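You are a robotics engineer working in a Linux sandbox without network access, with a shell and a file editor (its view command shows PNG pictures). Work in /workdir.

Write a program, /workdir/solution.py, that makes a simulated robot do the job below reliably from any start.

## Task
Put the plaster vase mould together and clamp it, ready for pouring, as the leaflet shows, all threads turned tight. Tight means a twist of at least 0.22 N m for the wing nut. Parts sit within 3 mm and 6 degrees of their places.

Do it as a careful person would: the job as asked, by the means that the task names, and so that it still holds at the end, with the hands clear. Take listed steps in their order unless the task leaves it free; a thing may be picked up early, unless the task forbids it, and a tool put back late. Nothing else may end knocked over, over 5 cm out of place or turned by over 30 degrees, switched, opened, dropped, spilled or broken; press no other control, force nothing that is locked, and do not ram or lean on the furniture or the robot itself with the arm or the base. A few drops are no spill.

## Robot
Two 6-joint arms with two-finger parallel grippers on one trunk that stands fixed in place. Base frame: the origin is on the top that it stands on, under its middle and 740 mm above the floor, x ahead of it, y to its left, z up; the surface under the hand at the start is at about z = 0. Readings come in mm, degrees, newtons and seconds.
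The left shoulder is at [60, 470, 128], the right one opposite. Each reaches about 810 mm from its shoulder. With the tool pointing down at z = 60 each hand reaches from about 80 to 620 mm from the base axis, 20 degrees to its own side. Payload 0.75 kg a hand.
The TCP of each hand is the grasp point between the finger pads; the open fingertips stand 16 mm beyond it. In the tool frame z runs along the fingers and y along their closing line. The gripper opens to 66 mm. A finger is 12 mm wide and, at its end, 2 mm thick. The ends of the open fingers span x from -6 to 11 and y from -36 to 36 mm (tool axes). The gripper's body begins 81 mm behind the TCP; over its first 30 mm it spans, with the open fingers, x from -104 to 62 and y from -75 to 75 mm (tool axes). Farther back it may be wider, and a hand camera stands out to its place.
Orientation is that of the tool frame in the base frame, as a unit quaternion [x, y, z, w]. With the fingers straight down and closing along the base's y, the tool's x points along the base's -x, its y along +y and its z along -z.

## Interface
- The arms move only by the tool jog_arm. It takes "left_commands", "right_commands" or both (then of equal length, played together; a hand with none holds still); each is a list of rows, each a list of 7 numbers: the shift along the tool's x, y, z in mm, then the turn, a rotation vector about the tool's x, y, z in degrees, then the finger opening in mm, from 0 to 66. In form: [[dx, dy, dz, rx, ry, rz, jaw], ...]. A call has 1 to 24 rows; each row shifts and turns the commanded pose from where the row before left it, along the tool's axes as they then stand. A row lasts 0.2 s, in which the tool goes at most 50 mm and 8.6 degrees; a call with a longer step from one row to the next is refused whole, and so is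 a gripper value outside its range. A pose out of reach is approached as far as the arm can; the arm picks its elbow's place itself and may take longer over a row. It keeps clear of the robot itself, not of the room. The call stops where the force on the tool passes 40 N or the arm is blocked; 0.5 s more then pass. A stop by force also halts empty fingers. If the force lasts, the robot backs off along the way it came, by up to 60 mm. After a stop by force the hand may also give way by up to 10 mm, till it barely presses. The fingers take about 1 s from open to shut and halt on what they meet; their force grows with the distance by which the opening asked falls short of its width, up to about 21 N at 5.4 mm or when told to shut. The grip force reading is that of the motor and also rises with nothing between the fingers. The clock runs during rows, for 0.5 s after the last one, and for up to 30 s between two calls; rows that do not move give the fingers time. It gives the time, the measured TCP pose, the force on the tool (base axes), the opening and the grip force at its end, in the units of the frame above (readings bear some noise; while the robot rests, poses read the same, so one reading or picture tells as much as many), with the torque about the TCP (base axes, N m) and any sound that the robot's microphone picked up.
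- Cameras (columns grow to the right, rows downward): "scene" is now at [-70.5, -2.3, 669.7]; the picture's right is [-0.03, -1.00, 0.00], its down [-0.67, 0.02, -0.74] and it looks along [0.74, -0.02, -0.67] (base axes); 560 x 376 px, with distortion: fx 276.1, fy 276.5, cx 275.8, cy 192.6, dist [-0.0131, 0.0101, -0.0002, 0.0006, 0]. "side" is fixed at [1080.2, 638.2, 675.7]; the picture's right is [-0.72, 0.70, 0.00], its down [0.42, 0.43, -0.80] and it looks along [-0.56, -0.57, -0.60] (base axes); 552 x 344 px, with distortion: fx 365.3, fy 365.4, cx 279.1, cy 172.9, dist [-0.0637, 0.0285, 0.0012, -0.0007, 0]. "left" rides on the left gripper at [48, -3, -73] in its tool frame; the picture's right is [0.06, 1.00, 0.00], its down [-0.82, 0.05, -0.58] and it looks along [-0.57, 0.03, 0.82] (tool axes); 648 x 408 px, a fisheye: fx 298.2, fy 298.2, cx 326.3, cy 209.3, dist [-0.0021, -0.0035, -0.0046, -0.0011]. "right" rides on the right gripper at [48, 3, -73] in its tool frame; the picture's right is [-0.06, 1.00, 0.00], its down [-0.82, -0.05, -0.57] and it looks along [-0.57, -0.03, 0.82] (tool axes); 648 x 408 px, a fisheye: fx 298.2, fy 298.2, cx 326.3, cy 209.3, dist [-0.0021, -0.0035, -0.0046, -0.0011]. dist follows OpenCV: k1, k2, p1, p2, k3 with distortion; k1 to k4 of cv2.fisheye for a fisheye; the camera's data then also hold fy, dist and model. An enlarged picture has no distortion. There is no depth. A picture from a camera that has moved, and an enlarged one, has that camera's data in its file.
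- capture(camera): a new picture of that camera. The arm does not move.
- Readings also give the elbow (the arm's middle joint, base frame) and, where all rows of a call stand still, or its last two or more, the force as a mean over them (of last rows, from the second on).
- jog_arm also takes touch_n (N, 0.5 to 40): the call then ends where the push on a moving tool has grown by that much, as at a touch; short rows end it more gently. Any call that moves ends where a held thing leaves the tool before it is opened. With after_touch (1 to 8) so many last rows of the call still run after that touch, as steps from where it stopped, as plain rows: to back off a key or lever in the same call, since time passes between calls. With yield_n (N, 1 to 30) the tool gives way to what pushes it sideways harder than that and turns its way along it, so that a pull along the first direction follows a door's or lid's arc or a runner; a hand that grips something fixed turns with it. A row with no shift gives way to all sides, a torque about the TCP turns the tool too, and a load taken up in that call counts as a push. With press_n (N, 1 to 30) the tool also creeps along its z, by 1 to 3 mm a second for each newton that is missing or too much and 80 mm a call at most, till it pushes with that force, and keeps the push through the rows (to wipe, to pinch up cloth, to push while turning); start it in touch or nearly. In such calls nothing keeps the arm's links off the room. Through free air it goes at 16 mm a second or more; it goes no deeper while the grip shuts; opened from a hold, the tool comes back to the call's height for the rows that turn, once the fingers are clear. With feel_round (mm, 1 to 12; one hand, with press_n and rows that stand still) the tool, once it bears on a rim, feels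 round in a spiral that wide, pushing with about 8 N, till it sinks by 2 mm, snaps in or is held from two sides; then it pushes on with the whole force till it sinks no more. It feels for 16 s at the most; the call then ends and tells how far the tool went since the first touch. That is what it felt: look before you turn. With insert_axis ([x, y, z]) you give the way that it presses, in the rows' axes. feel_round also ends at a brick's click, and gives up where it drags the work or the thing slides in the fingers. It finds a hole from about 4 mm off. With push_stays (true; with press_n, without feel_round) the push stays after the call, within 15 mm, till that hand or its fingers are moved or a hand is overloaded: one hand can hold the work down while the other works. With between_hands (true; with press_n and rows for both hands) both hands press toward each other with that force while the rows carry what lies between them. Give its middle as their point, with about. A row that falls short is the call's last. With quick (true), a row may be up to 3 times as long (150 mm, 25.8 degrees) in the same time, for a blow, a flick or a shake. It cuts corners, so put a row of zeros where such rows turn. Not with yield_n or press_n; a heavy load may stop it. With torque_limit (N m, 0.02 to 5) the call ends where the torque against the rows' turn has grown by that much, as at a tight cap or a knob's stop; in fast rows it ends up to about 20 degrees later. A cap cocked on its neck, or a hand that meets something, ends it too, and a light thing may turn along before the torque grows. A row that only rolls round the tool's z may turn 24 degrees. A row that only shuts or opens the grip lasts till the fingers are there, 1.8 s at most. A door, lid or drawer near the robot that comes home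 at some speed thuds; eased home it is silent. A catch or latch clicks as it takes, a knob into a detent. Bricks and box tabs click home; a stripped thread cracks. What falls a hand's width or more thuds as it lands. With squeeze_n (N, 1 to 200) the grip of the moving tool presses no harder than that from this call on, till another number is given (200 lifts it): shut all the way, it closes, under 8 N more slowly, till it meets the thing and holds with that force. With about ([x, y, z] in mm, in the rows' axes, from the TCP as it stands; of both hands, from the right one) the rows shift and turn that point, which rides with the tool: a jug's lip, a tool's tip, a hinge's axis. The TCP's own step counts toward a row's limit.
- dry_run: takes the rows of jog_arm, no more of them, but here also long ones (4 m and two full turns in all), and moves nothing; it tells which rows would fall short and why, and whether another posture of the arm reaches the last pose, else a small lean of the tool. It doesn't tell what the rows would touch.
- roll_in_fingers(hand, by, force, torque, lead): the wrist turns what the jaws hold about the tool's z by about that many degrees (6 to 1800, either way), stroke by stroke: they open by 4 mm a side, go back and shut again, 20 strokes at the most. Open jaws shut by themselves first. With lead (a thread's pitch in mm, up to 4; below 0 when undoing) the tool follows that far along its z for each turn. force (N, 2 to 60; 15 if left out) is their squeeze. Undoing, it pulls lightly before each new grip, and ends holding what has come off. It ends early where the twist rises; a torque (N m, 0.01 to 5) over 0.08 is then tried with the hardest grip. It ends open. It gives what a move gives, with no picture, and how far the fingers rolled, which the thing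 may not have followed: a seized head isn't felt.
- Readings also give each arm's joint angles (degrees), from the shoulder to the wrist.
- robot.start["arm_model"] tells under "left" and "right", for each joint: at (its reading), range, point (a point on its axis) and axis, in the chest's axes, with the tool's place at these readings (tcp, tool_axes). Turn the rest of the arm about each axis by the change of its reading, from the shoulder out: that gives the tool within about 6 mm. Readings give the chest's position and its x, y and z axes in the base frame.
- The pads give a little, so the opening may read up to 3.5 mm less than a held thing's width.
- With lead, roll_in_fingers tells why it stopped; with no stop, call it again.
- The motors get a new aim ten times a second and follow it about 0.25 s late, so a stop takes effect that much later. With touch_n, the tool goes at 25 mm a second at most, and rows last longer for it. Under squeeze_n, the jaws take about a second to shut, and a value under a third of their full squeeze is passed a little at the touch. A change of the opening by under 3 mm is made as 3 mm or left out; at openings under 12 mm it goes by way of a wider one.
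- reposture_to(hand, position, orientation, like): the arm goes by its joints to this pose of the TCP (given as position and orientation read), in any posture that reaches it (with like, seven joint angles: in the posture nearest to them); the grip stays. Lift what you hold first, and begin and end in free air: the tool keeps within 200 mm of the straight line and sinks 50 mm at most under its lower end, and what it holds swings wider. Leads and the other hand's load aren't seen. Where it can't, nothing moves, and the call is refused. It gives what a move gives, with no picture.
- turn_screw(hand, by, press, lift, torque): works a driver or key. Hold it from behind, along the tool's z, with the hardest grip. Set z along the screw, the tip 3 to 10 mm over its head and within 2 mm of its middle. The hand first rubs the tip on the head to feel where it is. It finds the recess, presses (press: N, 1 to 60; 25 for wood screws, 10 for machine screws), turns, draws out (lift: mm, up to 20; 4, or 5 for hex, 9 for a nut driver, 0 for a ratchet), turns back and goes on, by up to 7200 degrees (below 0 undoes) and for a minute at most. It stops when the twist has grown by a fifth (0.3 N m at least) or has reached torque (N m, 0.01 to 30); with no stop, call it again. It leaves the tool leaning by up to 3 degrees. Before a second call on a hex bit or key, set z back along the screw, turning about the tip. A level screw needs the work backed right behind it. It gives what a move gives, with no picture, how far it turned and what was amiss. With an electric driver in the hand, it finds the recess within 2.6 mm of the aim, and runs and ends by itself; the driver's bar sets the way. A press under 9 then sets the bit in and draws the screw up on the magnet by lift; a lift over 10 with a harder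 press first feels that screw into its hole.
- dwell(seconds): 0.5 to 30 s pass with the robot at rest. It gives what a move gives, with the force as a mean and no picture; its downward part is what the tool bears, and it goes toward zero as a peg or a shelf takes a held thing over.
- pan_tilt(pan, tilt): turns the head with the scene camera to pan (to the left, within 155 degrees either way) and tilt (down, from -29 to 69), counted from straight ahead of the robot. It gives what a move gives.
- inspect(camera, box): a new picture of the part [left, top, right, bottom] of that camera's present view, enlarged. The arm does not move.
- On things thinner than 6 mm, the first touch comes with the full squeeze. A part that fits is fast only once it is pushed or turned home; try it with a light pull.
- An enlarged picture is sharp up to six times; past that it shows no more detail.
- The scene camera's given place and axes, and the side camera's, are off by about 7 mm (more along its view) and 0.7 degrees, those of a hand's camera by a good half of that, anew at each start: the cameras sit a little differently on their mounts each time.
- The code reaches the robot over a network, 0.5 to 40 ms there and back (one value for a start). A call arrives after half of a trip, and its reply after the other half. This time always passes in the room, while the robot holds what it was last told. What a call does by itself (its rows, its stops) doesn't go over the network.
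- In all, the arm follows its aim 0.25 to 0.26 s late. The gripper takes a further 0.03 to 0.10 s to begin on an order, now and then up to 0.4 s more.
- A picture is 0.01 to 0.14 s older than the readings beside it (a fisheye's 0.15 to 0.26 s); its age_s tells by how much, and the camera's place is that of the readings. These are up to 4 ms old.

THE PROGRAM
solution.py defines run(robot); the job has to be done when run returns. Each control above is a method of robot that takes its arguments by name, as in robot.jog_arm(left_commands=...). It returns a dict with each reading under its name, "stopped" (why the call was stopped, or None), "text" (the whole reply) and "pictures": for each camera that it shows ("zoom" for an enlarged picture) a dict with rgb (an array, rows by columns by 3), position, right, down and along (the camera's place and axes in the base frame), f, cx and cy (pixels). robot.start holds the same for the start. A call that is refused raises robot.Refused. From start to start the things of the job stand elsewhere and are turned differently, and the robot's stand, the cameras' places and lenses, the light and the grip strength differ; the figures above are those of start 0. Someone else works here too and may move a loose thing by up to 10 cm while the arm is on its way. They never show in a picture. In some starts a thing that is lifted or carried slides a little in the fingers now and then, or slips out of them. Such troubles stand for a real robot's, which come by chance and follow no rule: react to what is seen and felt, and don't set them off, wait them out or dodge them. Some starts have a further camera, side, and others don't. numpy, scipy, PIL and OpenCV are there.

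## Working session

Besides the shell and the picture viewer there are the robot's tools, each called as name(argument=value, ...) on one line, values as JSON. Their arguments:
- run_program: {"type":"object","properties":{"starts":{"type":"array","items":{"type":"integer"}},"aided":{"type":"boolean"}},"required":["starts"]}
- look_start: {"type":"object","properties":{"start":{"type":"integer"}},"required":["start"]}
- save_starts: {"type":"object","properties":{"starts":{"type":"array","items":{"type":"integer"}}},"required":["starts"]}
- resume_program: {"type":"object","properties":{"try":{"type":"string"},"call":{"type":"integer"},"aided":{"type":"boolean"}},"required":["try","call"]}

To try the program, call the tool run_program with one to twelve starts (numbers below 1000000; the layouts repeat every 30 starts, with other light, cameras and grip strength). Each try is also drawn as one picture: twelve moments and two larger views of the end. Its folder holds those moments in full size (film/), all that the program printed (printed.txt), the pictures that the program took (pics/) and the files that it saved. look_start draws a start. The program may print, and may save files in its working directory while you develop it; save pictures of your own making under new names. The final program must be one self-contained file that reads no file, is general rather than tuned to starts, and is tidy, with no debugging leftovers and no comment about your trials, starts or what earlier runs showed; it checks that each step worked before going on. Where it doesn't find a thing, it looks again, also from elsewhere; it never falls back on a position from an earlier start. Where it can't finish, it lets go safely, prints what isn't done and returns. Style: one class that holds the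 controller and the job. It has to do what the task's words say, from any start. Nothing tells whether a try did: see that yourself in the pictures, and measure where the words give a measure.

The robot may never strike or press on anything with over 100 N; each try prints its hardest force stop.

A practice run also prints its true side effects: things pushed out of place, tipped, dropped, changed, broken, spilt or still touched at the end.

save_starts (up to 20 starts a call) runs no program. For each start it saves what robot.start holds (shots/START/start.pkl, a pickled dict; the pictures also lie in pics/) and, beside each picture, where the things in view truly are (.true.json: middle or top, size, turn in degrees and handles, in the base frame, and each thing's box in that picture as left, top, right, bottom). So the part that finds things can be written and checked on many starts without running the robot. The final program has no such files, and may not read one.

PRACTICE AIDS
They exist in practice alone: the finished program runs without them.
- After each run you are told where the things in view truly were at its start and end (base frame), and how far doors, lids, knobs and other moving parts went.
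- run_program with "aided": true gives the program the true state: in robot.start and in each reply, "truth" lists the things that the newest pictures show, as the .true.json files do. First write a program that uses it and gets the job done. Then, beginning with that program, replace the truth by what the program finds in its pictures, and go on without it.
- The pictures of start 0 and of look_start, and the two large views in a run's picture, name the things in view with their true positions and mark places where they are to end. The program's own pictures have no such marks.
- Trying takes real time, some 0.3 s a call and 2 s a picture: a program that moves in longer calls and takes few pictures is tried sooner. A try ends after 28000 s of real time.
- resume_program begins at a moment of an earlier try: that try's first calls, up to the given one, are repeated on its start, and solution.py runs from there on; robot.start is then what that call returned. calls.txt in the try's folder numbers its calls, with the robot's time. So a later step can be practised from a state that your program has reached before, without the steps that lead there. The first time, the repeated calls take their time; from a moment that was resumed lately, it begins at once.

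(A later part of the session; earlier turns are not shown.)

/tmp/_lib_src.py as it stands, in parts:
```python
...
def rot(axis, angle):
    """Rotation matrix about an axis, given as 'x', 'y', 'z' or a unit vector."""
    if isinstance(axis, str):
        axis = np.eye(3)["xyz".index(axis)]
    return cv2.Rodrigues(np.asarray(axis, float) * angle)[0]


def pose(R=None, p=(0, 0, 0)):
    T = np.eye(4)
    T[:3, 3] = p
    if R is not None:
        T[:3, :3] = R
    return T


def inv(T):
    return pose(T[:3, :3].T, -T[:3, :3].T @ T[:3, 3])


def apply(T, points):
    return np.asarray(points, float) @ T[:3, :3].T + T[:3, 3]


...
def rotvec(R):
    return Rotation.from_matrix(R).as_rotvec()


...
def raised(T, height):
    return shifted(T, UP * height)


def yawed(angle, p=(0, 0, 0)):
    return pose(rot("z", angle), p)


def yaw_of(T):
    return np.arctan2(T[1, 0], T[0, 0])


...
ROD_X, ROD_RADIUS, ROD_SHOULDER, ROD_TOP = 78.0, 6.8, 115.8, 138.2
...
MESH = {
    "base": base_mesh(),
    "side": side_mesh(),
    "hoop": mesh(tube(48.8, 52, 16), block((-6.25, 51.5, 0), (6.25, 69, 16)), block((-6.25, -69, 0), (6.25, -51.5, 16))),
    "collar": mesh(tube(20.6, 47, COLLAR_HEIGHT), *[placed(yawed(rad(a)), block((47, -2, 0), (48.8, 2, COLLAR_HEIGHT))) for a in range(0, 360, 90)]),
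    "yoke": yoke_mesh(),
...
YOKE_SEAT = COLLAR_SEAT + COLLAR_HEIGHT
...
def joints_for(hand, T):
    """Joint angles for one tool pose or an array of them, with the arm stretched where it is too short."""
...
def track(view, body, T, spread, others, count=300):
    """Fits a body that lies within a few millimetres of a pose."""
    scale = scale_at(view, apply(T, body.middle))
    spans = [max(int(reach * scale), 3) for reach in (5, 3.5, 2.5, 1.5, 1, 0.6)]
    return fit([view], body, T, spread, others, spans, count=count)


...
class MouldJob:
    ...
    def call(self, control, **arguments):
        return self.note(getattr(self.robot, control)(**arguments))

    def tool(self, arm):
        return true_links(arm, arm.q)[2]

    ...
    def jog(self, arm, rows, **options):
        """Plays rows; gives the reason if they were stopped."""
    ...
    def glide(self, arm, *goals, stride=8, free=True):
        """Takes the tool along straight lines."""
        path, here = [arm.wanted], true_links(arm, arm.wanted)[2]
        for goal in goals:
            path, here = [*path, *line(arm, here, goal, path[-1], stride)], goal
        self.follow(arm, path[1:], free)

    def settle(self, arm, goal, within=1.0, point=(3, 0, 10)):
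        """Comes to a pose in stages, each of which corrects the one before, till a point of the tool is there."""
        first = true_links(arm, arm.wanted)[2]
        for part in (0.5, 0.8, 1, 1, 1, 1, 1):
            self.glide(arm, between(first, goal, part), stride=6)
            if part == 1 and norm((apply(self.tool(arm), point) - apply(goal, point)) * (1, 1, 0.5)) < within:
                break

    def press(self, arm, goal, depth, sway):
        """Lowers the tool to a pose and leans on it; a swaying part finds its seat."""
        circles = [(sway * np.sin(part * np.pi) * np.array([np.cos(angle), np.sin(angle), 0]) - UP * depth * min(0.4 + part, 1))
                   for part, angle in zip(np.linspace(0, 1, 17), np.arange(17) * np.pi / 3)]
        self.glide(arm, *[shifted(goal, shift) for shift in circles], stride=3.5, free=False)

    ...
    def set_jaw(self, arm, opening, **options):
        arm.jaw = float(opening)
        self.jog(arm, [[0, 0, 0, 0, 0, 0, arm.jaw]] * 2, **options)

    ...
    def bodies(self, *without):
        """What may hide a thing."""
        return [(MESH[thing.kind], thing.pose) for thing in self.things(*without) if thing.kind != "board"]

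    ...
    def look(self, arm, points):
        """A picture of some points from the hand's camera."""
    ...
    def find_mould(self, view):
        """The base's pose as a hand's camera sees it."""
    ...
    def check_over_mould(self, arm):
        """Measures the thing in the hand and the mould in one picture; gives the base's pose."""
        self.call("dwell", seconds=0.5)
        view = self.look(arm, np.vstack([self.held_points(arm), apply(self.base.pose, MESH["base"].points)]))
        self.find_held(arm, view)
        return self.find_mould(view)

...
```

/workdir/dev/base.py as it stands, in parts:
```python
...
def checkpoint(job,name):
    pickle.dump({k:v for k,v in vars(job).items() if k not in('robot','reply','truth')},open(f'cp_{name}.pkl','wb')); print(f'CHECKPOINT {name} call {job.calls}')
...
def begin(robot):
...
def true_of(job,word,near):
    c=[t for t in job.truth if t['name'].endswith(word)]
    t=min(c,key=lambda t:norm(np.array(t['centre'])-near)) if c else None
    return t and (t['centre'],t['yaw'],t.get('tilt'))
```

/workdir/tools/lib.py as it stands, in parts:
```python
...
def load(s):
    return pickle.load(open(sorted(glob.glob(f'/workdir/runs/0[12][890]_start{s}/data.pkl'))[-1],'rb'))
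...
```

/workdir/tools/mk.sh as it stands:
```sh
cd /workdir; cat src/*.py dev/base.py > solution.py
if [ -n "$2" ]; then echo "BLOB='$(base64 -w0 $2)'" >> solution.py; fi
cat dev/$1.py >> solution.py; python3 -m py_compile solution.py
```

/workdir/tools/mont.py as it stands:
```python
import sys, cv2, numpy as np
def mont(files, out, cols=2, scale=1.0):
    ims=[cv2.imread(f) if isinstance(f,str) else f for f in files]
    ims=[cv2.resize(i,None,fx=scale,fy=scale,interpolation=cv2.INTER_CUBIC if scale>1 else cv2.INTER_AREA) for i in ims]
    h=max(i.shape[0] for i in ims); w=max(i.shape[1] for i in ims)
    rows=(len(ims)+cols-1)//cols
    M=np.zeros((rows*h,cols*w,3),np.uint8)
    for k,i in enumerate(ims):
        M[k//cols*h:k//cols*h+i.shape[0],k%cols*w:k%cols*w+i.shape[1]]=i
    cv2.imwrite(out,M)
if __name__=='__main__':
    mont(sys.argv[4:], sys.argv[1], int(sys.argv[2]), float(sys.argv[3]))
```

View /workdir/start0/pics/000_scene.png

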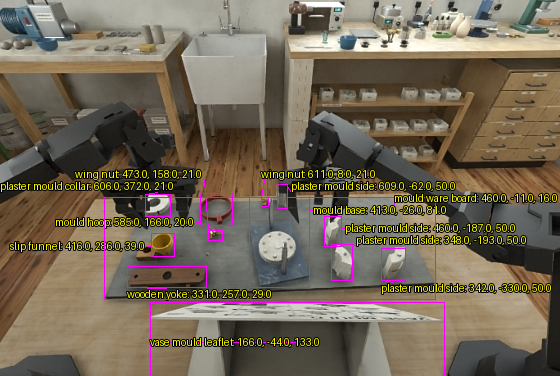

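```bash
cd /workdir && sh tools/mk.sh t9 runs/032_start7/cp_6.pkl && echo ok
```

```text
ok
```

resume_program(try="032_start7", call=319)

```text
start 7: the program ran to its end; ended at 645 s after 66 calls; force stops 0; side effects: mould nut is still touched; picture: runs/036_start7/film.png
truly, at the start (base frame, mm): mould base middle [401.0, 14.0, 81.0], turned -105.0 degrees; plaster mould side middle [359.0, -247.0, 50.0], turned -55.0 degrees; plaster mould side middle [479.0, -173.0, 50.0], turned -109.0 degrees; plaster mould side middle [389.0, -329.0, 50.0], turned -71.0 degrees; plaster mould side middle [479.0, -323.0, 50.0], turned -36.0 degrees; mould hoop middle [555.0, 256.0, 20.0], turned -93.0 degrees; plaster mould collar middle [596.0, 449.0, 21.0], turned -44.0 degrees; wooden yoke middle [327.0, 328.0, 29.0], turned 91.0 degrees; slip funnel middle [410.0, 404.0, 41.0], turned 91.0 degrees; wing nut middle [637.0, 42.0, 8.0], turned 132.0 degrees; wing nut middle [399.0, 182.0, 21.0], turned -173.0 degrees; vase mould leaflet middle [161.0, 85.0, 133.0], turned 92.0 degrees; mould ware board middle [458.0, 60.0, 16.0], turned 91.0 degrees
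truly, at the end (base frame, mm): mould base middle [401.0, 14.0, 81.0], turned -105.0 degrees; plaster mould side middle [369.0, 22.0, 78.0], turned 166.0 degrees; plaster mould side middle [393.0, -18.0, 78.0], turned -104.0 degrees; plaster mould side middle [409.0, 46.0, 78.0], turned 75.0 degrees; plaster mould side middle [433.0, 6.0, 78.0], turned -14.0 degrees; mould hoop middle [402.0, 14.0, 80.0], turned -104.0 degrees; plaster mould collar middle [401.0, 14.0, 119.0], turned -14.0 degrees; wooden yoke middle [402.0, 14.0, 133.0], turned -105.0 degrees; slip funnel middle [410.0, 404.0, 41.0], turned 91.0 degrees; wing nut middle [638.0, 42.0, 8.0], turned 131.0 degrees; wing nut middle [419.0, 91.0, 170.0], turned -76.0 degrees; mould ware board middle [458.0, 60.0, 16.0], turned 91.0 degrees; vase mould leaflet middle [161.0, 85.0, 133.0], turned 92.0 degrees
   plan nut left cost 13.6 n2 lean 53/48 w12 at [-18.4  10.   19.2] to [555.6 417.9  12.1] 3.2s
   plan nut None 0.3s
   plan nut left cost 13.6 n2 lean 53/48 w12 at [-18.4  10.   19.2] to [555.6 417.9  12.1] 3.1s
   v1 nut score 0.78 share 0.89 moved [ -2.4   0.9   0.2   1.2 -16.7   0.2]
   closed 11.2 32.1
   v2 nut score 0.40 share 0.28 moved [ 0.5 -0.4 -0.2  1.5  0.   0.1]
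   v2 nut score 0.43 share 0.33 moved [-1.   0.3  1.2  0.1 -2.9 -0.2]
   v2 nut score 0.47 share 0.29 moved [ 0.5  0.1 -1.  -1.   1.2 -0.5]
   plan nut left cost 21.3 n3 lean 53/42 w12 at [-16.6  12.5  17.7] to [511.1 383.2  20.5] 8.7s
   v3 nut score 0.36 share 0.29 moved [ 0.2  0.1 -0.2 -1.3 -0.  -0.2]
   v3 nut score 0.42 share 0.31 moved [-1.2  1.1 -0.6  0.4  1.8  4.3]
   plan nut left cost 13.6 n2 lean 52/48 w12 at [-18.4  10.   19.2] to [555.6 417.9  12.1] 3.4s
   v4 nut score 0.78 share 0.90 moved [ 1.9 -0.1  0.   2.2 17.  -6. ]
   closed 11.5 32.2
   v5 nut score 0.49 share 0.30 moved [ 0.3  0.8 -1.1 -3.4  3.6  3.4]
   v5 nut score 0.52 share 0.34 moved [ 0.8  1.4  1.9  5.6  0.2 -0.2]
   plan nut left cost 10.4 n2 lean 54/47 w12 at [-19.8   8.6  20.7] to [467.7 236.9  12.1] 4.5s
   v6 nut score 0.55 share 0.32 moved [ 0.2  0.2 -0.4 -0.9  3.2  0.1]
   v6 nut score 0.84 share 0.45 moved [-1.7  2.9 -0.6  8.4  4.4 -5.9]
   plan nut left cost 1.9 n1 lean 0/0 w17 at [-1.5  0.  18.5] to [432.8  86.7 150.2] 0.0s
   v7 nut score 0.84 share 0.94 moved [-0.4  1.1  0.6  0.2  0.1  0.7]
   closed 15.8 31.8
   v8 nut score 0.81 share 0.94 moved [ 0.2 -0.2 -0.8 -1.  -1.1  0.1]
   plan nut left cost 1.3 n1 lean 0/1 w17 at [-1.5 -0.2 19.3] to [432.8  86.7 150.2] 0.0s
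CHECKPOINT hover call 385
q [ -47.6   37.8   42.7    4.5  101.2 -150.4] grip [[ 1.  -0.  -0.  -1.5]
 [-0.  -1.   0.  -0.2]
 [-0.  -0.  -1.  19.3]
 [ 0.   0.   0.   1. ]]
```

```bash
cd /workdir && python3 tools/mont.py view/a.png 4 0.6 runs/036_start7/v00[1-8].jpg && ls runs/036_start7 && cat runs/036_start7/printed.txt | grep '^\[' | head -30; tail -3 runs/036_start7/calls.txt | cut -c1-300
```

```text
calls.txt
cp_hover.pkl
film
film.png
pics
printed.txt
solution.py
v001.jpg
v001.pkl
v002.jpg
v002.pkl
v003.jpg
v003.pkl
v004.jpg
v004.pkl
v005.jpg
v005.pkl
v006.jpg
v006.pkl
v007.jpg
v007.pkl
v008.jpg
v008.pkl
383 635.4 s inspect
384 641.2 s jog_arm
385 645.3 s jog_arm
```

View /workdir/view/a.png

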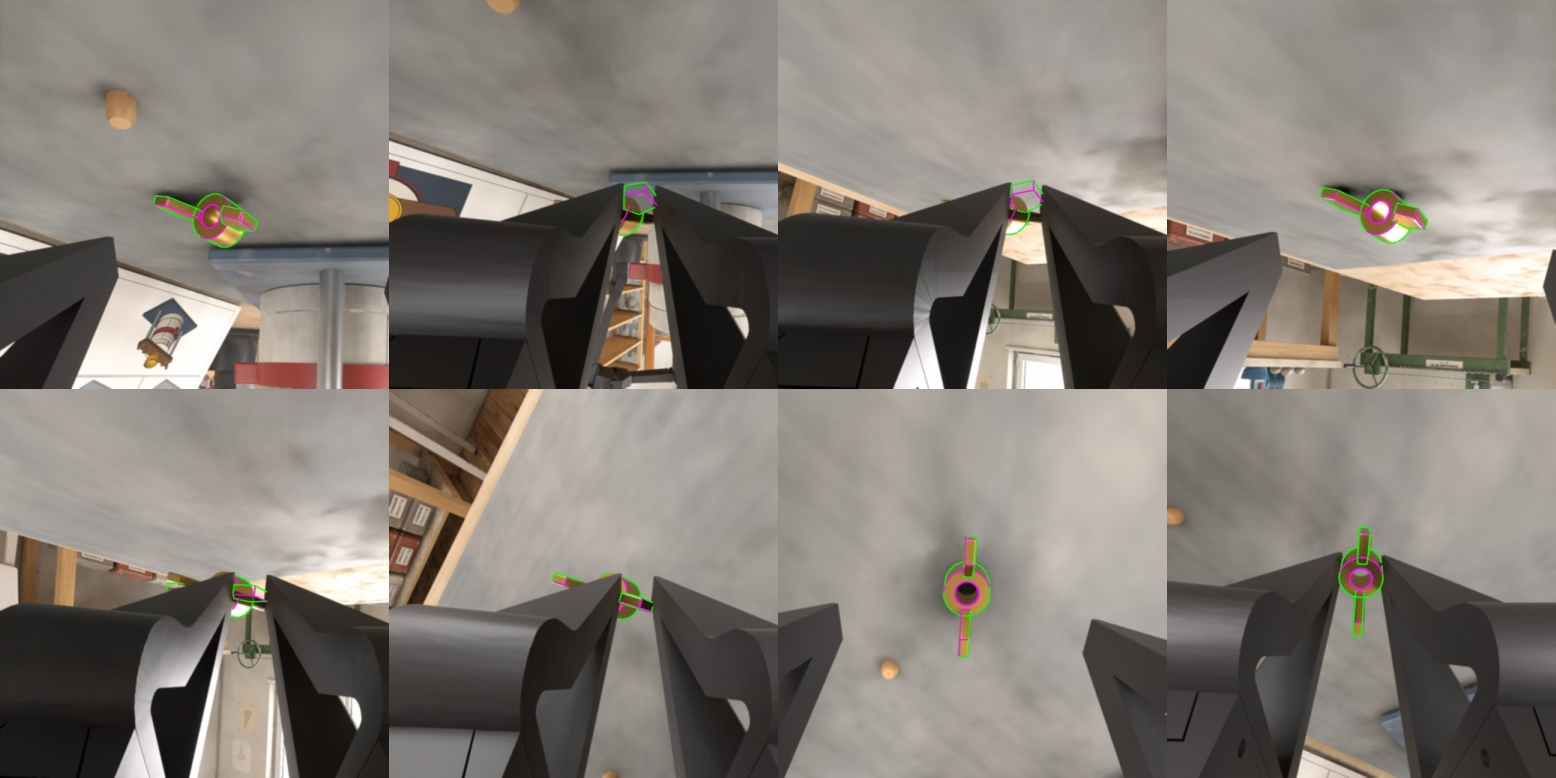

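```bash
cd /workdir && cat > dev/t11.py <<'EOF'
def state(job,arm,place,tag):
    base=job.check_over_mould(arm)
    T=inv(base@pose(None,place[:3,3]))@arm.load.pose
    print(tag,'nut',T[:3,3],'lean',np.degrees(rotvec(T[:3,:3]@rot('z',-yaw_of(T)))[:2]),'yaw %.0f'%np.degrees(yaw_of(T)),'grip',arm.grip.tool[:3,3],'F',job.reply.get(arm.hand+'_wrist_force'),np.round(arm.moment*100),'true',true_of(job,'nut',arm.load.pose[:3,3]),flush=True)
    return base
def run(robot):
    job=begin(robot); arm=job.arms[0]
    now=inv(job.base.pose)@job.tool(arm)@inv(arm.grip.tool)
    place=yawed(yaw_of(now),(np.sign(now[0,3])*ROD_X,0,ROD_TOP))
    base=state(job,arm,place,'hover')
    point=apply(inv(arm.grip.tool),(0,0,0))
    job.settle(arm,raised(base@place,3)@arm.grip.tool,0.6,point)
    base=state(job,arm,place,'entry')
    job.press(arm,base@place@arm.grip.tool,7,1.2)
    base=state(job,arm,place,'pressed')
    for k in range(3):
        job.glide(arm,*[raised(base@place,-7)@yawed(rad(-100*k-a))@arm.grip.tool for a in (25,50,75,100)],free=False)
        base=state(job,arm,place,'turn')
    job.glide(arm,raised(base@place,3)@yawed(rad(-300))@arm.grip.tool,free=False,stride=3)
    base=state(job,arm,place,'pulled')
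    checkpoint(job,'started')
EOF
sh tools/mk.sh t11 runs/036_start7/cp_hover.pkl
```

```text
(no output)
```

resume_program(try="036_start7", call=385, aided=true)

```text
start 7: the program ran to its end; ended at 676 s after 22 calls; force stops 0; side effects: mould nut is still touched; picture: runs/037_start7/film.png
truly, at the start (base frame, mm): mould base middle [401.0, 14.0, 81.0], turned -105.0 degrees; plaster mould side middle [359.0, -247.0, 50.0], turned -55.0 degrees; plaster mould side middle [479.0, -173.0, 50.0], turned -109.0 degrees; plaster mould side middle [389.0, -329.0, 50.0], turned -71.0 degrees; plaster mould side middle [479.0, -323.0, 50.0], turned -36.0 degrees; mould hoop middle [555.0, 256.0, 20.0], turned -93.0 degrees; plaster mould collar middle [596.0, 449.0, 21.0], turned -44.0 degrees; wooden yoke middle [327.0, 328.0, 29.0], turned 91.0 degrees; slip funnel middle [410.0, 404.0, 41.0], turned 91.0 degrees; wing nut middle [637.0, 42.0, 8.0], turned 132.0 degrees; wing nut middle [399.0, 182.0, 21.0], turned -173.0 degrees; vase mould leaflet middle [161.0, 85.0, 133.0], turned 92.0 degrees; mould ware board middle [458.0, 60.0, 16.0], turned 91.0 degrees
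truly, at the end (base frame, mm): mould base middle [401.0, 14.0, 81.0], turned -105.0 degrees; plaster mould side middle [369.0, 22.0, 78.0], turned 166.0 degrees; plaster mould side middle [393.0, -18.0, 78.0], turned -104.0 degrees; plaster mould side middle [409.0, 46.0, 78.0], turned 75.0 degrees; plaster mould side middle [433.0, 6.0, 78.0], turned -14.0 degrees; mould hoop middle [402.0, 14.0, 80.0], turned -104.0 degrees; plaster mould collar middle [401.0, 14.0, 119.0], turned -14.0 degrees; wooden yoke middle [402.0, 14.0, 133.0], turned -105.0 degrees; slip funnel middle [410.0, 404.0, 41.0], turned 91.0 degrees; wing nut middle [638.0, 42.0, 8.0], turned 131.0 degrees; wing nut middle [420.0, 90.0, 155.0], turned -16.0 degrees; mould ware board middle [458.0, 60.0, 16.0], turned 91.0 degrees; vase mould leaflet middle [161.0, 85.0, 133.0], turned 92.0 degrees
   v1 nut score 0.79 share 0.91 moved [ 0.1  0.2 -0.2  0.3 -1.  -0.6]
   v1 base score 0.94 share 0.08 moved [-0.3  0.4 -0.6 -0.  -0.  -0.2]
hover nut [ 0.1  2.4 10.1] lean [-0.8 -0.8] yaw -152 grip [-1.3 -0.1 19.5] F None [ 7.  9. -2.] true ([419.0, 91.0, 170.0], -76.0, 2)
   settle 3 calls, left [ 0.2 -0.   0.5]
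   v2 nut score 0.78 share 0.90 moved [ 0.2  0.   0.   0.3 -1.3 -0.3]
   v2 base score 0.99 share 0.06 moved [-0.3  0.1 -0.   0.   0.  -0.1]
entry nut [ 0.3 -0.7  3.4] lean [-1.2 -0.3] yaw -152 grip [-1.4  0.2 19.5] F None [  0. -11.   3.] true ([422.0, 90.0, 163.0], -76.0, 1)
   v3 nut score 0.77 share 0.90 moved [-0.   0.2 -0.1  0.6  0.4  0.6]
   v3 base score 0.95 share 0.06 moved [-0.2 -0.1 -0.   0.   0.  -0.2]
pressed nut [-0.6  0.8 -3.6] lean [ 0.3 -0.1] yaw -151 grip [-1.4  0.1 19.6] F None [-10.  -3.  -3.] true ([420.0, 90.0, 156.0], -76.0, 0)
   v4 nut score 0.79 share 0.90 moved [ 0.2  0.1 -0.5 -0.4  0.4 -0.3]
   v4 base score 0.79 share 0.14 moved [-0.1  0.3  0.1  0.1 -0.  -0.1]
turn nut [-0.6  0.1 -4.8] lean [0.3 0.5] yaw 107 grip [-1.   0.3 20.2] F None [-1. 26. 15.] true ([420.0, 90.0, 156.0], -176.0, 0)
   v5 nut score 0.77 share 0.90 moved [ 0.1  0.2  0.6 -0.1  0.   2.7]
   v5 base score 0.77 share 0.23 moved [-0.1  0.3 -0.3 -0.   0.   0. ]
turn nut [-0.2 -0.  -5.5] lean [-0.2  0.1] yaw 11 grip [-1.3  0.4 19.5] F None [10. 16. 14.] true ([420.0, 90.0, 156.0], 85.0, 0)
   v6 nut score 0.81 share 0.90 moved [-0.2  0.1 -0.3 -0.4  0.9 -1.3]
   v6 base score 0.77 share 0.18 moved [ 0.1 -0.2 -0.5  0.1  0.   0.1]
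turn nut [-0.4  0.7 -4.6] lean [0.7 0.7] yaw -93 grip [-1.3  0.1 19.8] F None [-13. -11.   9.] true ([420.0, 90.0, 155.0], -17.0, 0)
   v7 nut score 0.79 share 0.94 moved [ 0.  -0.2 -0.1 -1.3  0.2  0. ]
   v7 base score 0.76 share 0.18 moved [ 0.2 -0.2 -0.4  0.1  0.   0.1]
pulled nut [-0.3  0.7 -4.9] lean [0.6 0.9] yaw -92 grip [-1.3 -0.1 19.9] F None [-13.  -1.  -8.] true ([420.0, 90.0, 155.0], -16.0, 0)
CHECKPOINT started call 407
```

```bash
cd /workdir && cat > dev/t12.py <<'EOF'
def state(job,arm,nut,tag):
    job.call('dwell',seconds=.5)
    view=job.look(arm,np.vstack([apply(nut.pose,MESH['nut'].points),apply(job.base.pose,MESH['base'].points)]))
    base=job.find_mould(view)
    f=max((track(view,MESH['nut'],nut.pose@yawed(rad(a)),(2,2,2,.02,.02,.3),job.bodies(nut)) for a in (-45,-30,-15,0,15)),key=lambda f:f.score)
    T=inv(base)@f.pose
    print(tag,'nut',T[:3,3]-(0,0,YOKE_SEAT+10),'yaw %.0f'%np.degrees(yaw_of(T)),'score %.2f'%f.score,'in tool',(inv(job.tool(arm))@f.pose)[:3,3],'true',true_of(job,'nut',nut.pose[:3,3]),flush=True)
    nut.pose=f.pose
    return T[2,3]-YOKE_SEAT-10
def run(robot):
    job=begin(robot); arm=job.arms[0]; nut=arm.load
    print({k:v for k,v in robot.start.items() if 'left' in k})
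    job.set_jaw(arm,54); arm.load=None
    goal=pose(job.tool(arm)[:3,:3],apply(job.base.pose,(-ROD_X,0,YOKE_SEAT+10+7+16)))
    goal[:2,3]=nut.pose[:2,3]
    job.settle(arm,goal@pose(None,(-2,0,0)),1)
    roll=lambda a,n,jaw:[[0,0,0,0,0,a/n,jaw]]*n
    z=state(job,arm,nut,'start')
    for k in range(20):
        job.jog(arm,roll(-180,8,54)+roll(0,1,54)+roll(0,1,26))
        if z>1.6:
            job.jog(arm,roll(180,9,26),torque_limit=.4); print('M',arm.moment*100,np.degrees(arm.q[5]),job.clock)
        else:
            if 'cp' not in vars(): checkpoint(job,'near'); cp=1
            for j in range(12):
                s=job.jog(arm,roll(15,4,26)+roll(0,2,26)); print('  M',arm.moment*100,'%.2f'%np.degrees(arm.q[5]),'%.2f'%np.degrees(joints_for('left',arm.aim)[5]),arm.opening)
                if abs(arm.moment[2])>.3: print(job.reply['text']); return
        job.set_jaw(arm,54)
        z=state(job,arm,nut,k)
EOF
sh tools/mk.sh t12 runs/037_start7/cp_started.pkl
```

```text
(no output)
```

resume_program(try="037_start7", call=407, aided=true)

```text
start 7: the program crashed; ended at 777 s after 67 calls; force stops 0; side effects: none; picture: runs/038_start7/film.png
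truly, at the start (base frame, mm): mould base middle [401.0, 14.0, 81.0], turned -105.0 degrees; plaster mould side middle [359.0, -247.0, 50.0], turned -55.0 degrees; plaster mould side middle [479.0, -173.0, 50.0], turned -109.0 degrees; plaster mould side middle [389.0, -329.0, 50.0], turned -71.0 degrees; plaster mould side middle [479.0, -323.0, 50.0], turned -36.0 degrees; mould hoop middle [555.0, 256.0, 20.0], turned -93.0 degrees; plaster mould collar middle [596.0, 449.0, 21.0], turned -44.0 degrees; wooden yoke middle [327.0, 328.0, 29.0], turned 91.0 degrees; slip funnel middle [410.0, 404.0, 41.0], turned 91.0 degrees; wing nut middle [637.0, 42.0, 8.0], turned 132.0 degrees; wing nut middle [399.0, 182.0, 21.0], turned -173.0 degrees; vase mould leaflet middle [161.0, 85.0, 133.0], turned 92.0 degrees; mould ware board middle [458.0, 60.0, 16.0], turned 91.0 degrees
truly, at the end (base frame, mm): mould base middle [377.0, 22.0, 81.0], turned -120.0 degrees; plaster mould side middle [348.0, 38.0, 78.0], turned 150.0 degrees; plaster mould side middle [361.0, -7.0, 78.0], turned -120.0 degrees; plaster mould side middle [394.0, 51.0, 78.0], turned 59.0 degrees; plaster mould side middle [406.0, 6.0, 78.0], turned -30.0 degrees; mould hoop middle [378.0, 22.0, 80.0], turned -120.0 degrees; plaster mould collar middle [377.0, 22.0, 119.0], turned -30.0 degrees; wooden yoke middle [378.0, 22.0, 133.0], turned -121.0 degrees; slip funnel middle [410.0, 404.0, 41.0], turned 91.0 degrees; wing nut middle [638.0, 42.0, 8.0], turned 131.0 degrees; wing nut middle [417.0, 89.0, 149.0], turned -136.0 degrees; mould ware board middle [458.0, 60.0, 16.0], turned 91.0 degrees; vase mould leaflet middle [161.0, 85.0, 133.0], turned 92.0 degrees
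  v9 nut score 0.50 share 0.92 moved [ 0.1 -0.3 -0.6  0.4  0.4 11.2]
   v9 nut score 0.55 share 0.92 moved [ 0.  -0.3 -0.8  0.5 -0.   4.3]
   v9 nut score 0.82 share 0.92 moved [ 0.1 -0.4 -0.7 -0.   0.   3.1]
7 nut [77.6  0.5  2.3] yaw -40 score 0.82 in tool [ 2.9 -0.8 21.5] true ([421.0, 90.0, 151.0], 35.0, 0)
M [-3. -7. 11.] 149.79979178733655 751.7
   v10 base score 0.80 share 0.18 moved [-0.2 -0.1 -0.8  0.   0.1  0.2]
   v10 nut score 0.47 share 0.91 moved [-0.4  0.5 -0.3  0.2  0.2 17.8]
   v10 nut score 0.53 share 0.91 moved [-0.5  0.5 -0.5  0.4 -0.1  1.5]
   v10 nut score 0.82 share 0.92 moved [-0.5  0.5 -0.5  0.1  0.1 -0.4]
8 nut [77.8  0.6  1.9] yaw -41 score 0.82 in tool [ 1.6 -1.5 21.5] true ([420.0, 90.0, 150.0], -146.0, 0)
M [-7.  5. 10.] 149.66207257005905 759.9
   v11 base score 0.79 share 0.18 moved [-0.2  0.  -1.   0.1  0.1  0.2]
   v11 nut score 0.49 share 0.92 moved [ 0.2 -0.  -0.2  0.1  0.2 17.5]
   v11 nut score 0.56 share 0.92 moved [ 0.1  0.  -0.5  0.3 -0.2 14.9]
   v11 nut score 0.83 share 0.91 moved [ 0.  -0.  -0.5 -0.   0.3 -2.1]
9 nut [77.7  0.5  1.6] yaw -43 score 0.83 in tool [ 2.7 -1.4 22. ] true ([420.0, 90.0, 149.0], 32.0, 0)
   STOPPED stopped in row 9 (left hand): the torque grew by the amount asked; the commanded pose is now the measured one
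M [ -7.  -6. -10.] 112.3101052536672 767.7
   v12 base score 0.82 share 0.27 moved [-0.2  0.   0.  -0.1  0.   0.1]
   v12 nut score 0.41 share 0.92 moved [ 0.2  0.3  0.1  0.1 -0.2  2.8]
   v12 nut score 0.47 share 0.91 moved [ 0.2  0.3  0.   0.1 -0.2  9.2]
   v12 nut score 0.56 share 0.92 moved [ 0.2  0.3  0.1 -0.3 -0.   3.8]
10 nut [78.1  0.5  1.7] yaw -24 score 0.56 in tool [ 1.9  1.  23.9] true ([420.0, 90.0, 149.0], -116.0, 0)
   STOPPED stopped in row 3 (left hand): the torque grew by the amount asked; the commanded pose is now the measured one
M [ 6. 10. -9.] -51.203286136777 774.2
   v13 base score 0.12 share 0.12 moved [ 0.9 -0.5  0.1  0.   0.  -0.1]
Traceback (most recent call last):
  File "solution.py", line 1676, in run
    z=state(job,arm,nut,k)
  File "solution.py", line 1651, in state
    base=job.find_mould(view)
  File "solution.py", line 1444, in find_mould
    raise Trouble("the mould isn't where it was")
<run_path>.Trouble: the mould isn't where it was
```

```bash
cd /workdir && head -3 runs/038_start7/printed.txt | cut -c1-700; grep -v '^   v' runs/038_start7/printed.txt | sed -n 2,24p | cut -c1-160; tail -18 runs/038_start7/calls.txt; python3 tools/mont.py view/a.png 3 0.7 runs/038_start7/v001.jpg runs/038_start7/v011.jpg runs/038_start7/v012.jpg
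```

```text
{'left_position': [423.4, 93.8, 164.3], 'left_orientation': [0.988, -0.153, 0.003, -0.032], 'left_wrist_force': [-3.5, 4.8, -6.0], 'left_moment': [-0.1, -0.08, -0.07], 'left_opening': 15.8, 'left_grasp_force': 31.9, 'left_joint angles': [47.2, 38.2, 0.0, 44.7, -3.2, 99.0, -150.9], 'left_elbow': [218.0, 300.2, 326.9]}
   settle 4 calls, left [ 0.5  0.6 -0.6]
   v1 base score 0.78 share 0.17 moved [ 0.2 -0.2 -0.5  0.1  0.   0.1]
   settle 4 calls, left [ 0.5  0.6 -0.6]
start nut [77.6  0.6  7.3] yaw -92 score 0.81 in tool [ 1.7  0.6 16.1] true ([420.0, 90.0, 155.0], -16.0, 0)
M [-11.  -1.  14.] 149.69047361099416 687.9
0 nut [77.7  0.6  6.9] yaw -93 score 0.50 in tool [ 1.3 -1.4 19.7] true ([420.0, 90.0, 155.0], -147.0, 0)
M [ 6. 13. 14.] 149.92330702715728 695.7
1 nut [77.7  0.6  6.2] yaw -69 score 0.49 in tool [ 0.9 -1.5 19.6] true ([420.0, 90.0, 154.0], 32.0, 0)
M [ 0. 11. 16.] 149.65588459573772 703.5
2 nut [77.8  0.6  5.6] yaw -55 score 0.57 in tool [ 1.2 -0.3 19.8] true ([420.0, 90.0, 154.0], -146.0, 0)
M [ 0. -4. 20.] 150.10848284343038 712.0
3 nut [77.7  0.6  4.9] yaw -44 score 0.81 in tool [ 2.  -0.9 21.2] true ([420.0, 90.0, 153.0], 31.0, 0)
M [ -2. -14.  15.] 149.92432861042994 719.8
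4 nut [77.6  0.5  4.2] yaw -41 score 0.84 in tool [ 2.5 -0.8 20. ] true ([420.0, 90.0, 152.0], -147.0, 0)
M [-13.   1.  15.] 149.80629924437946 727.6
5 nut [77.5  0.6  3.5] yaw -41 score 0.84 in tool [ 3.  -0.9 20.2] true ([420.0, 90.0, 152.0], 34.0, 0)
M [16.  5. 14.] 150.4058767188807 735.9
6 nut [77.6  0.5  3. ] yaw -43 score 0.83 in tool [ 1.4 -0.4 21.7] true ([421.0, 90.0, 151.0], -148.0, 0)
M [  1. -12.  16.] 149.81229133209612 743.8
7 nut [77.6  0.5  2.3] yaw -40 score 0.82 in tool [ 2.9 -0.8 21.5] true ([421.0, 90.0, 151.0], 35.0, 0)
M [-3. -7. 11.] 149.79979178733655 751.7
8 nut [77.8  0.6  1.9] yaw -41 score 0.82 in tool [ 1.6 -1.5 21.5] true ([420.0, 90.0, 150.0], -146.0, 0)
M [-7.  5. 10.] 149.66207257005905 759.9
9 nut [77.7  0.5  1.6] yaw -43 score 0.83 in tool [ 2.7 -1.4 22. ] true ([420.0, 90.0, 149.0], 32.0, 0)
   STOPPED stopped in row 9 (left hand): the torque grew by the amount asked; the commanded pose is now the measured one
457 753.0 s jog_arm
458 754.0 s dwell
459 754.0 s inspect
460 757.6 s jog_arm
461 759.9 s jog_arm
462 761.2 s jog_arm
463 762.2 s dwell
464 762.2 s inspect
465 765.4 s jog_arm
466 767.7 s jog_arm
467 769.0 s jog_arm
468 770.0 s dwell
469 770.0 s inspect
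470 773.2 s jog_arm
471 774.2 s jog_arm
472 775.5 s jog_arm
473 776.5 s dwell
474 776.5 s inspect
```

View /workdir/view/a.png

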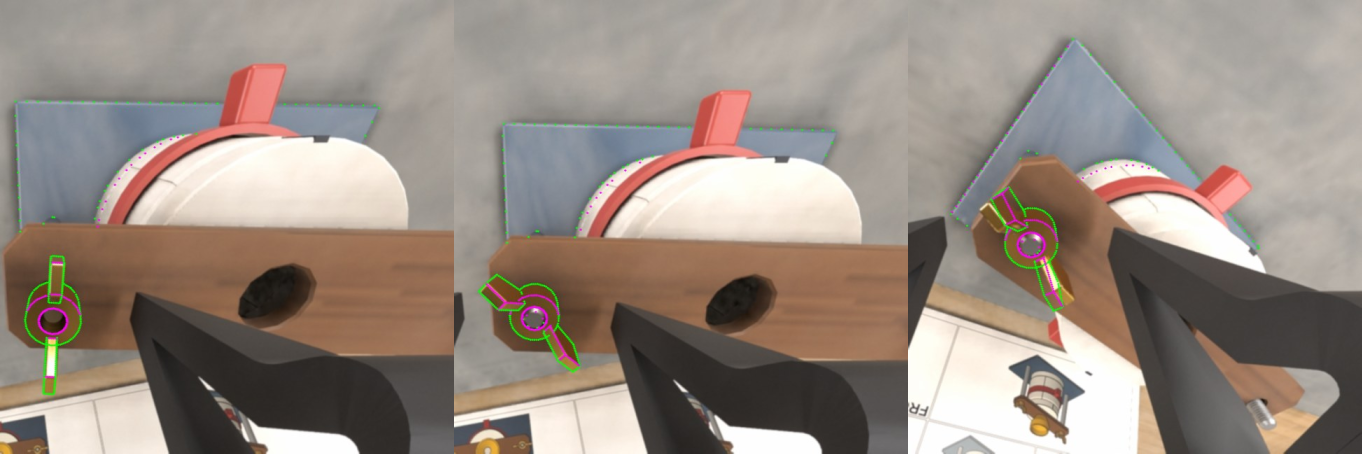

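```bash
cd /workdir && cat > dev/t13.py <<'EOF'
def run(robot):
    job=begin(robot); arm=job.arms[0]
    roll=lambda a,n,jaw:[[0,0,0,0,0,a/n,jaw]]*n
    q0=np.degrees(arm.q[5]); cmd=0
    def step(a,n):
        nonlocal cmd
        job.jog(arm,roll(a,n,26)+roll(0,2,26)); cmd+=a
        print('cmd %.1f q %.2f lag %.2f M %.2f'%(cmd,np.degrees(arm.q[5])-q0,cmd-np.degrees(arm.q[5])+q0,arm.moment[2]),np.round(arm.moment[:2]*100),job.reply['left_wrist_force'],arm.opening,job.reply['left_position'],true_of(job,'base',np.zeros(3)),true_of(job,'nut',np.array([420,90,150])))
    step(90,10)
    for k in range(22):
        step(4,2)
        if k%3==2: job.call('capture',camera='scene')
EOF
sh tools/mk.sh t13 runs/037_start7/cp_started.pkl
```

```text
(no output)
```

resume_program(try="038_start7", call=465, aided=true)

```text
start 7: the program ran to its end; ended at 797 s after 30 calls; force stops 0; side effects: mould nut is still touched; picture: runs/039_start7/film.png
truly, at the start (base frame, mm): mould base middle [401.0, 14.0, 81.0], turned -105.0 degrees; plaster mould side middle [359.0, -247.0, 50.0], turned -55.0 degrees; plaster mould side middle [479.0, -173.0, 50.0], turned -109.0 degrees; plaster mould side middle [389.0, -329.0, 50.0], turned -71.0 degrees; plaster mould side middle [479.0, -323.0, 50.0], turned -36.0 degrees; mould hoop middle [555.0, 256.0, 20.0], turned -93.0 degrees; plaster mould collar middle [596.0, 449.0, 21.0], turned -44.0 degrees; wooden yoke middle [327.0, 328.0, 29.0], turned 91.0 degrees; slip funnel middle [410.0, 404.0, 41.0], turned 91.0 degrees; wing nut middle [637.0, 42.0, 8.0], turned 132.0 degrees; wing nut middle [399.0, 182.0, 21.0], turned -173.0 degrees; vase mould leaflet middle [161.0, 85.0, 133.0],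 turned 92.0 degrees; mould ware board middle [458.0, 60.0, 16.0], turned 91.0 degrees
truly, at the end (base frame, mm): mould base middle [400.0, 15.0, 81.0], turned -106.0 degrees; plaster mould side middle [368.0, 23.0, 78.0], turned 164.0 degrees; plaster mould side middle [392.0, -18.0, 78.0], turned -105.0 degrees; plaster mould side middle [409.0, 47.0, 78.0], turned 74.0 degrees; plaster mould side middle [432.0, 6.0, 78.0], turned -16.0 degrees; mould hoop middle [401.0, 15.0, 80.0], turned -105.0 degrees; plaster mould collar middle [401.0, 14.0, 119.0], turned -15.0 degrees; wooden yoke middle [401.0, 15.0, 133.0], turned -106.0 degrees; slip funnel middle [410.0, 404.0, 41.0], turned 91.0 degrees; wing nut middle [638.0, 42.0, 8.0], turned 131.0 degrees; wing nut middle [422.0, 90.0, 149.0], turned -134.0 degrees; mould ware board middle [458.0, 60.0, 16.0], turned 91.0 degrees; vase mould leaflet middle [161.0, 85.0, 133.0], turned 92.0 degrees
118.0 q 116.80 lag 1.20 M 0.34 [ 5. 10.] [5.1, -5.8, 4.1] 26.4 [422.3, 92.6, 162.6] ([401.0, 14.0, 81.0], -104.0, 0) ([420.0, 90.0, 149.0], -81.0, 0)
cmd 122.0 q 120.71 lag 1.29 M 0.44 [22.  5.] [7.1, -9.2, 6.4] 27.0 [422.2, 92.8, 162.6] ([401.0, 14.0, 81.0], -104.0, 0) ([420.0, 90.0, 149.0], -85.0, 0)
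cmd 126.0 q 124.51 lag 1.49 M 0.50 [-2.  8.] [0.5, -0.4, 1.3] 27.0 [422.2, 92.8, 162.7] ([401.0, 14.0, 81.0], -104.0, 0) ([420.0, 90.0, 149.0], -88.0, 0)
cmd 130.0 q 128.39 lag 1.61 M 0.60 [25.  2.] [8.4, -9.3, 7.4] 27.3 [422.1, 92.8, 162.6] ([401.0, 14.0, 81.0], -104.0, 0) ([420.0, 90.0, 149.0], -92.0, 0)
cmd 134.0 q 132.11 lag 1.89 M 0.67 [-14.   0.] [-2.0, 1.1, -0.8] 27.6 [422.2, 92.8, 162.7] ([401.0, 14.0, 81.0], -104.0, 0) ([420.0, 90.0, 149.0], -95.0, 0)
cmd 138.0 q 136.00 lag 2.00 M 0.75 [-20.  -9.] [-3.9, 3.8, -1.4] 27.6 [422.1, 92.9, 162.7] ([401.0, 14.0, 81.0], -104.0, 0) ([420.0, 90.0, 149.0], -99.0, 0)
cmd 142.0 q 139.95 lag 2.05 M 0.84 [-15.  -9.] [-9.3, 7.1, -4.9] 27.9 [422.1, 92.9, 162.8] ([401.0, 14.0, 81.0], -104.0, 0) ([420.0, 90.0, 149.0], -102.0, 0)
cmd 146.0 q 143.46 lag 2.54 M 0.91 [-20.  -4.] [-8.1, 6.8, -5.8] 28.2 [422.1, 93.2, 162.7] ([401.0, 14.0, 81.0], -104.0, 0) ([420.0, 90.0, 149.0], -106.0, 0)
cmd 150.0 q 147.50 lag 2.50 M 1.07 [-15.  -3.] [-5.5, 3.7, -2.0] 28.5 [422.0, 93.4, 162.7] ([401.0, 14.0, 81.0], -104.0, 0) ([420.0, 90.0, 149.0], -109.0, 0)
cmd 154.0 q 151.22 lag 2.78 M 1.15 [-7.  3.] [-0.8, -0.9, 1.2] 28.8 [422.0, 93.5, 162.7] ([401.0, 14.0, 81.0], -104.0, 0) ([420.0, 90.0, 149.0], -113.0, 0)
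cmd 158.0 q 155.01 lag 2.99 M 1.29 [2. 4.] [0.6, -2.8, 1.2] 29.1 [421.9, 93.5, 162.6] ([401.0, 14.0, 81.0], -104.0, 0) ([420.0, 90.0, 149.0], -116.0, 0)
cmd 162.0 q 158.82 lag 3.18 M 1.42 [-12.  -7.] [-6.2, 3.6, -1.4] 29.1 [422.0, 93.6, 162.7] ([401.0, 14.0, 81.0], -104.0, 0) ([420.0, 90.0, 149.0], -120.0, 0)
cmd 166.0 q 162.91 lag 3.09 M 1.49 [-16.  -8.] [-10.8, 8.5, -4.4] 29.4 [421.8, 93.6, 162.9] ([401.0, 14.0, 81.0], -104.0, 0) ([420.0, 90.0, 149.0], -123.0, 0)
cmd 170.0 q 166.66 lag 3.34 M 1.60 [-22.  -3.] [-11.0, 8.4, -3.9] 29.8 [421.9, 93.7, 162.9] ([401.0, 14.0, 81.0], -105.0, 0) ([420.0, 90.0, 149.0], -127.0, 0)
cmd 174.0 q 170.31 lag 3.69 M 1.64 [-4. -9.] [-11.3, 8.5, -5.7] 30.1 [422.3, 93.9, 162.9] ([401.0, 14.0, 81.0], -105.0, 0) ([421.0, 90.0, 149.0], -130.0, 0)
cmd 178.0 q 174.30 lag 3.70 M 1.71 [-22.  -4.] [-5.5, 2.6, -2.3] 30.4 [423.6, 94.2, 162.8] ([400.0, 15.0, 81.0], -106.0, 0) ([422.0, 90.0, 149.0], -134.0, 0)
```

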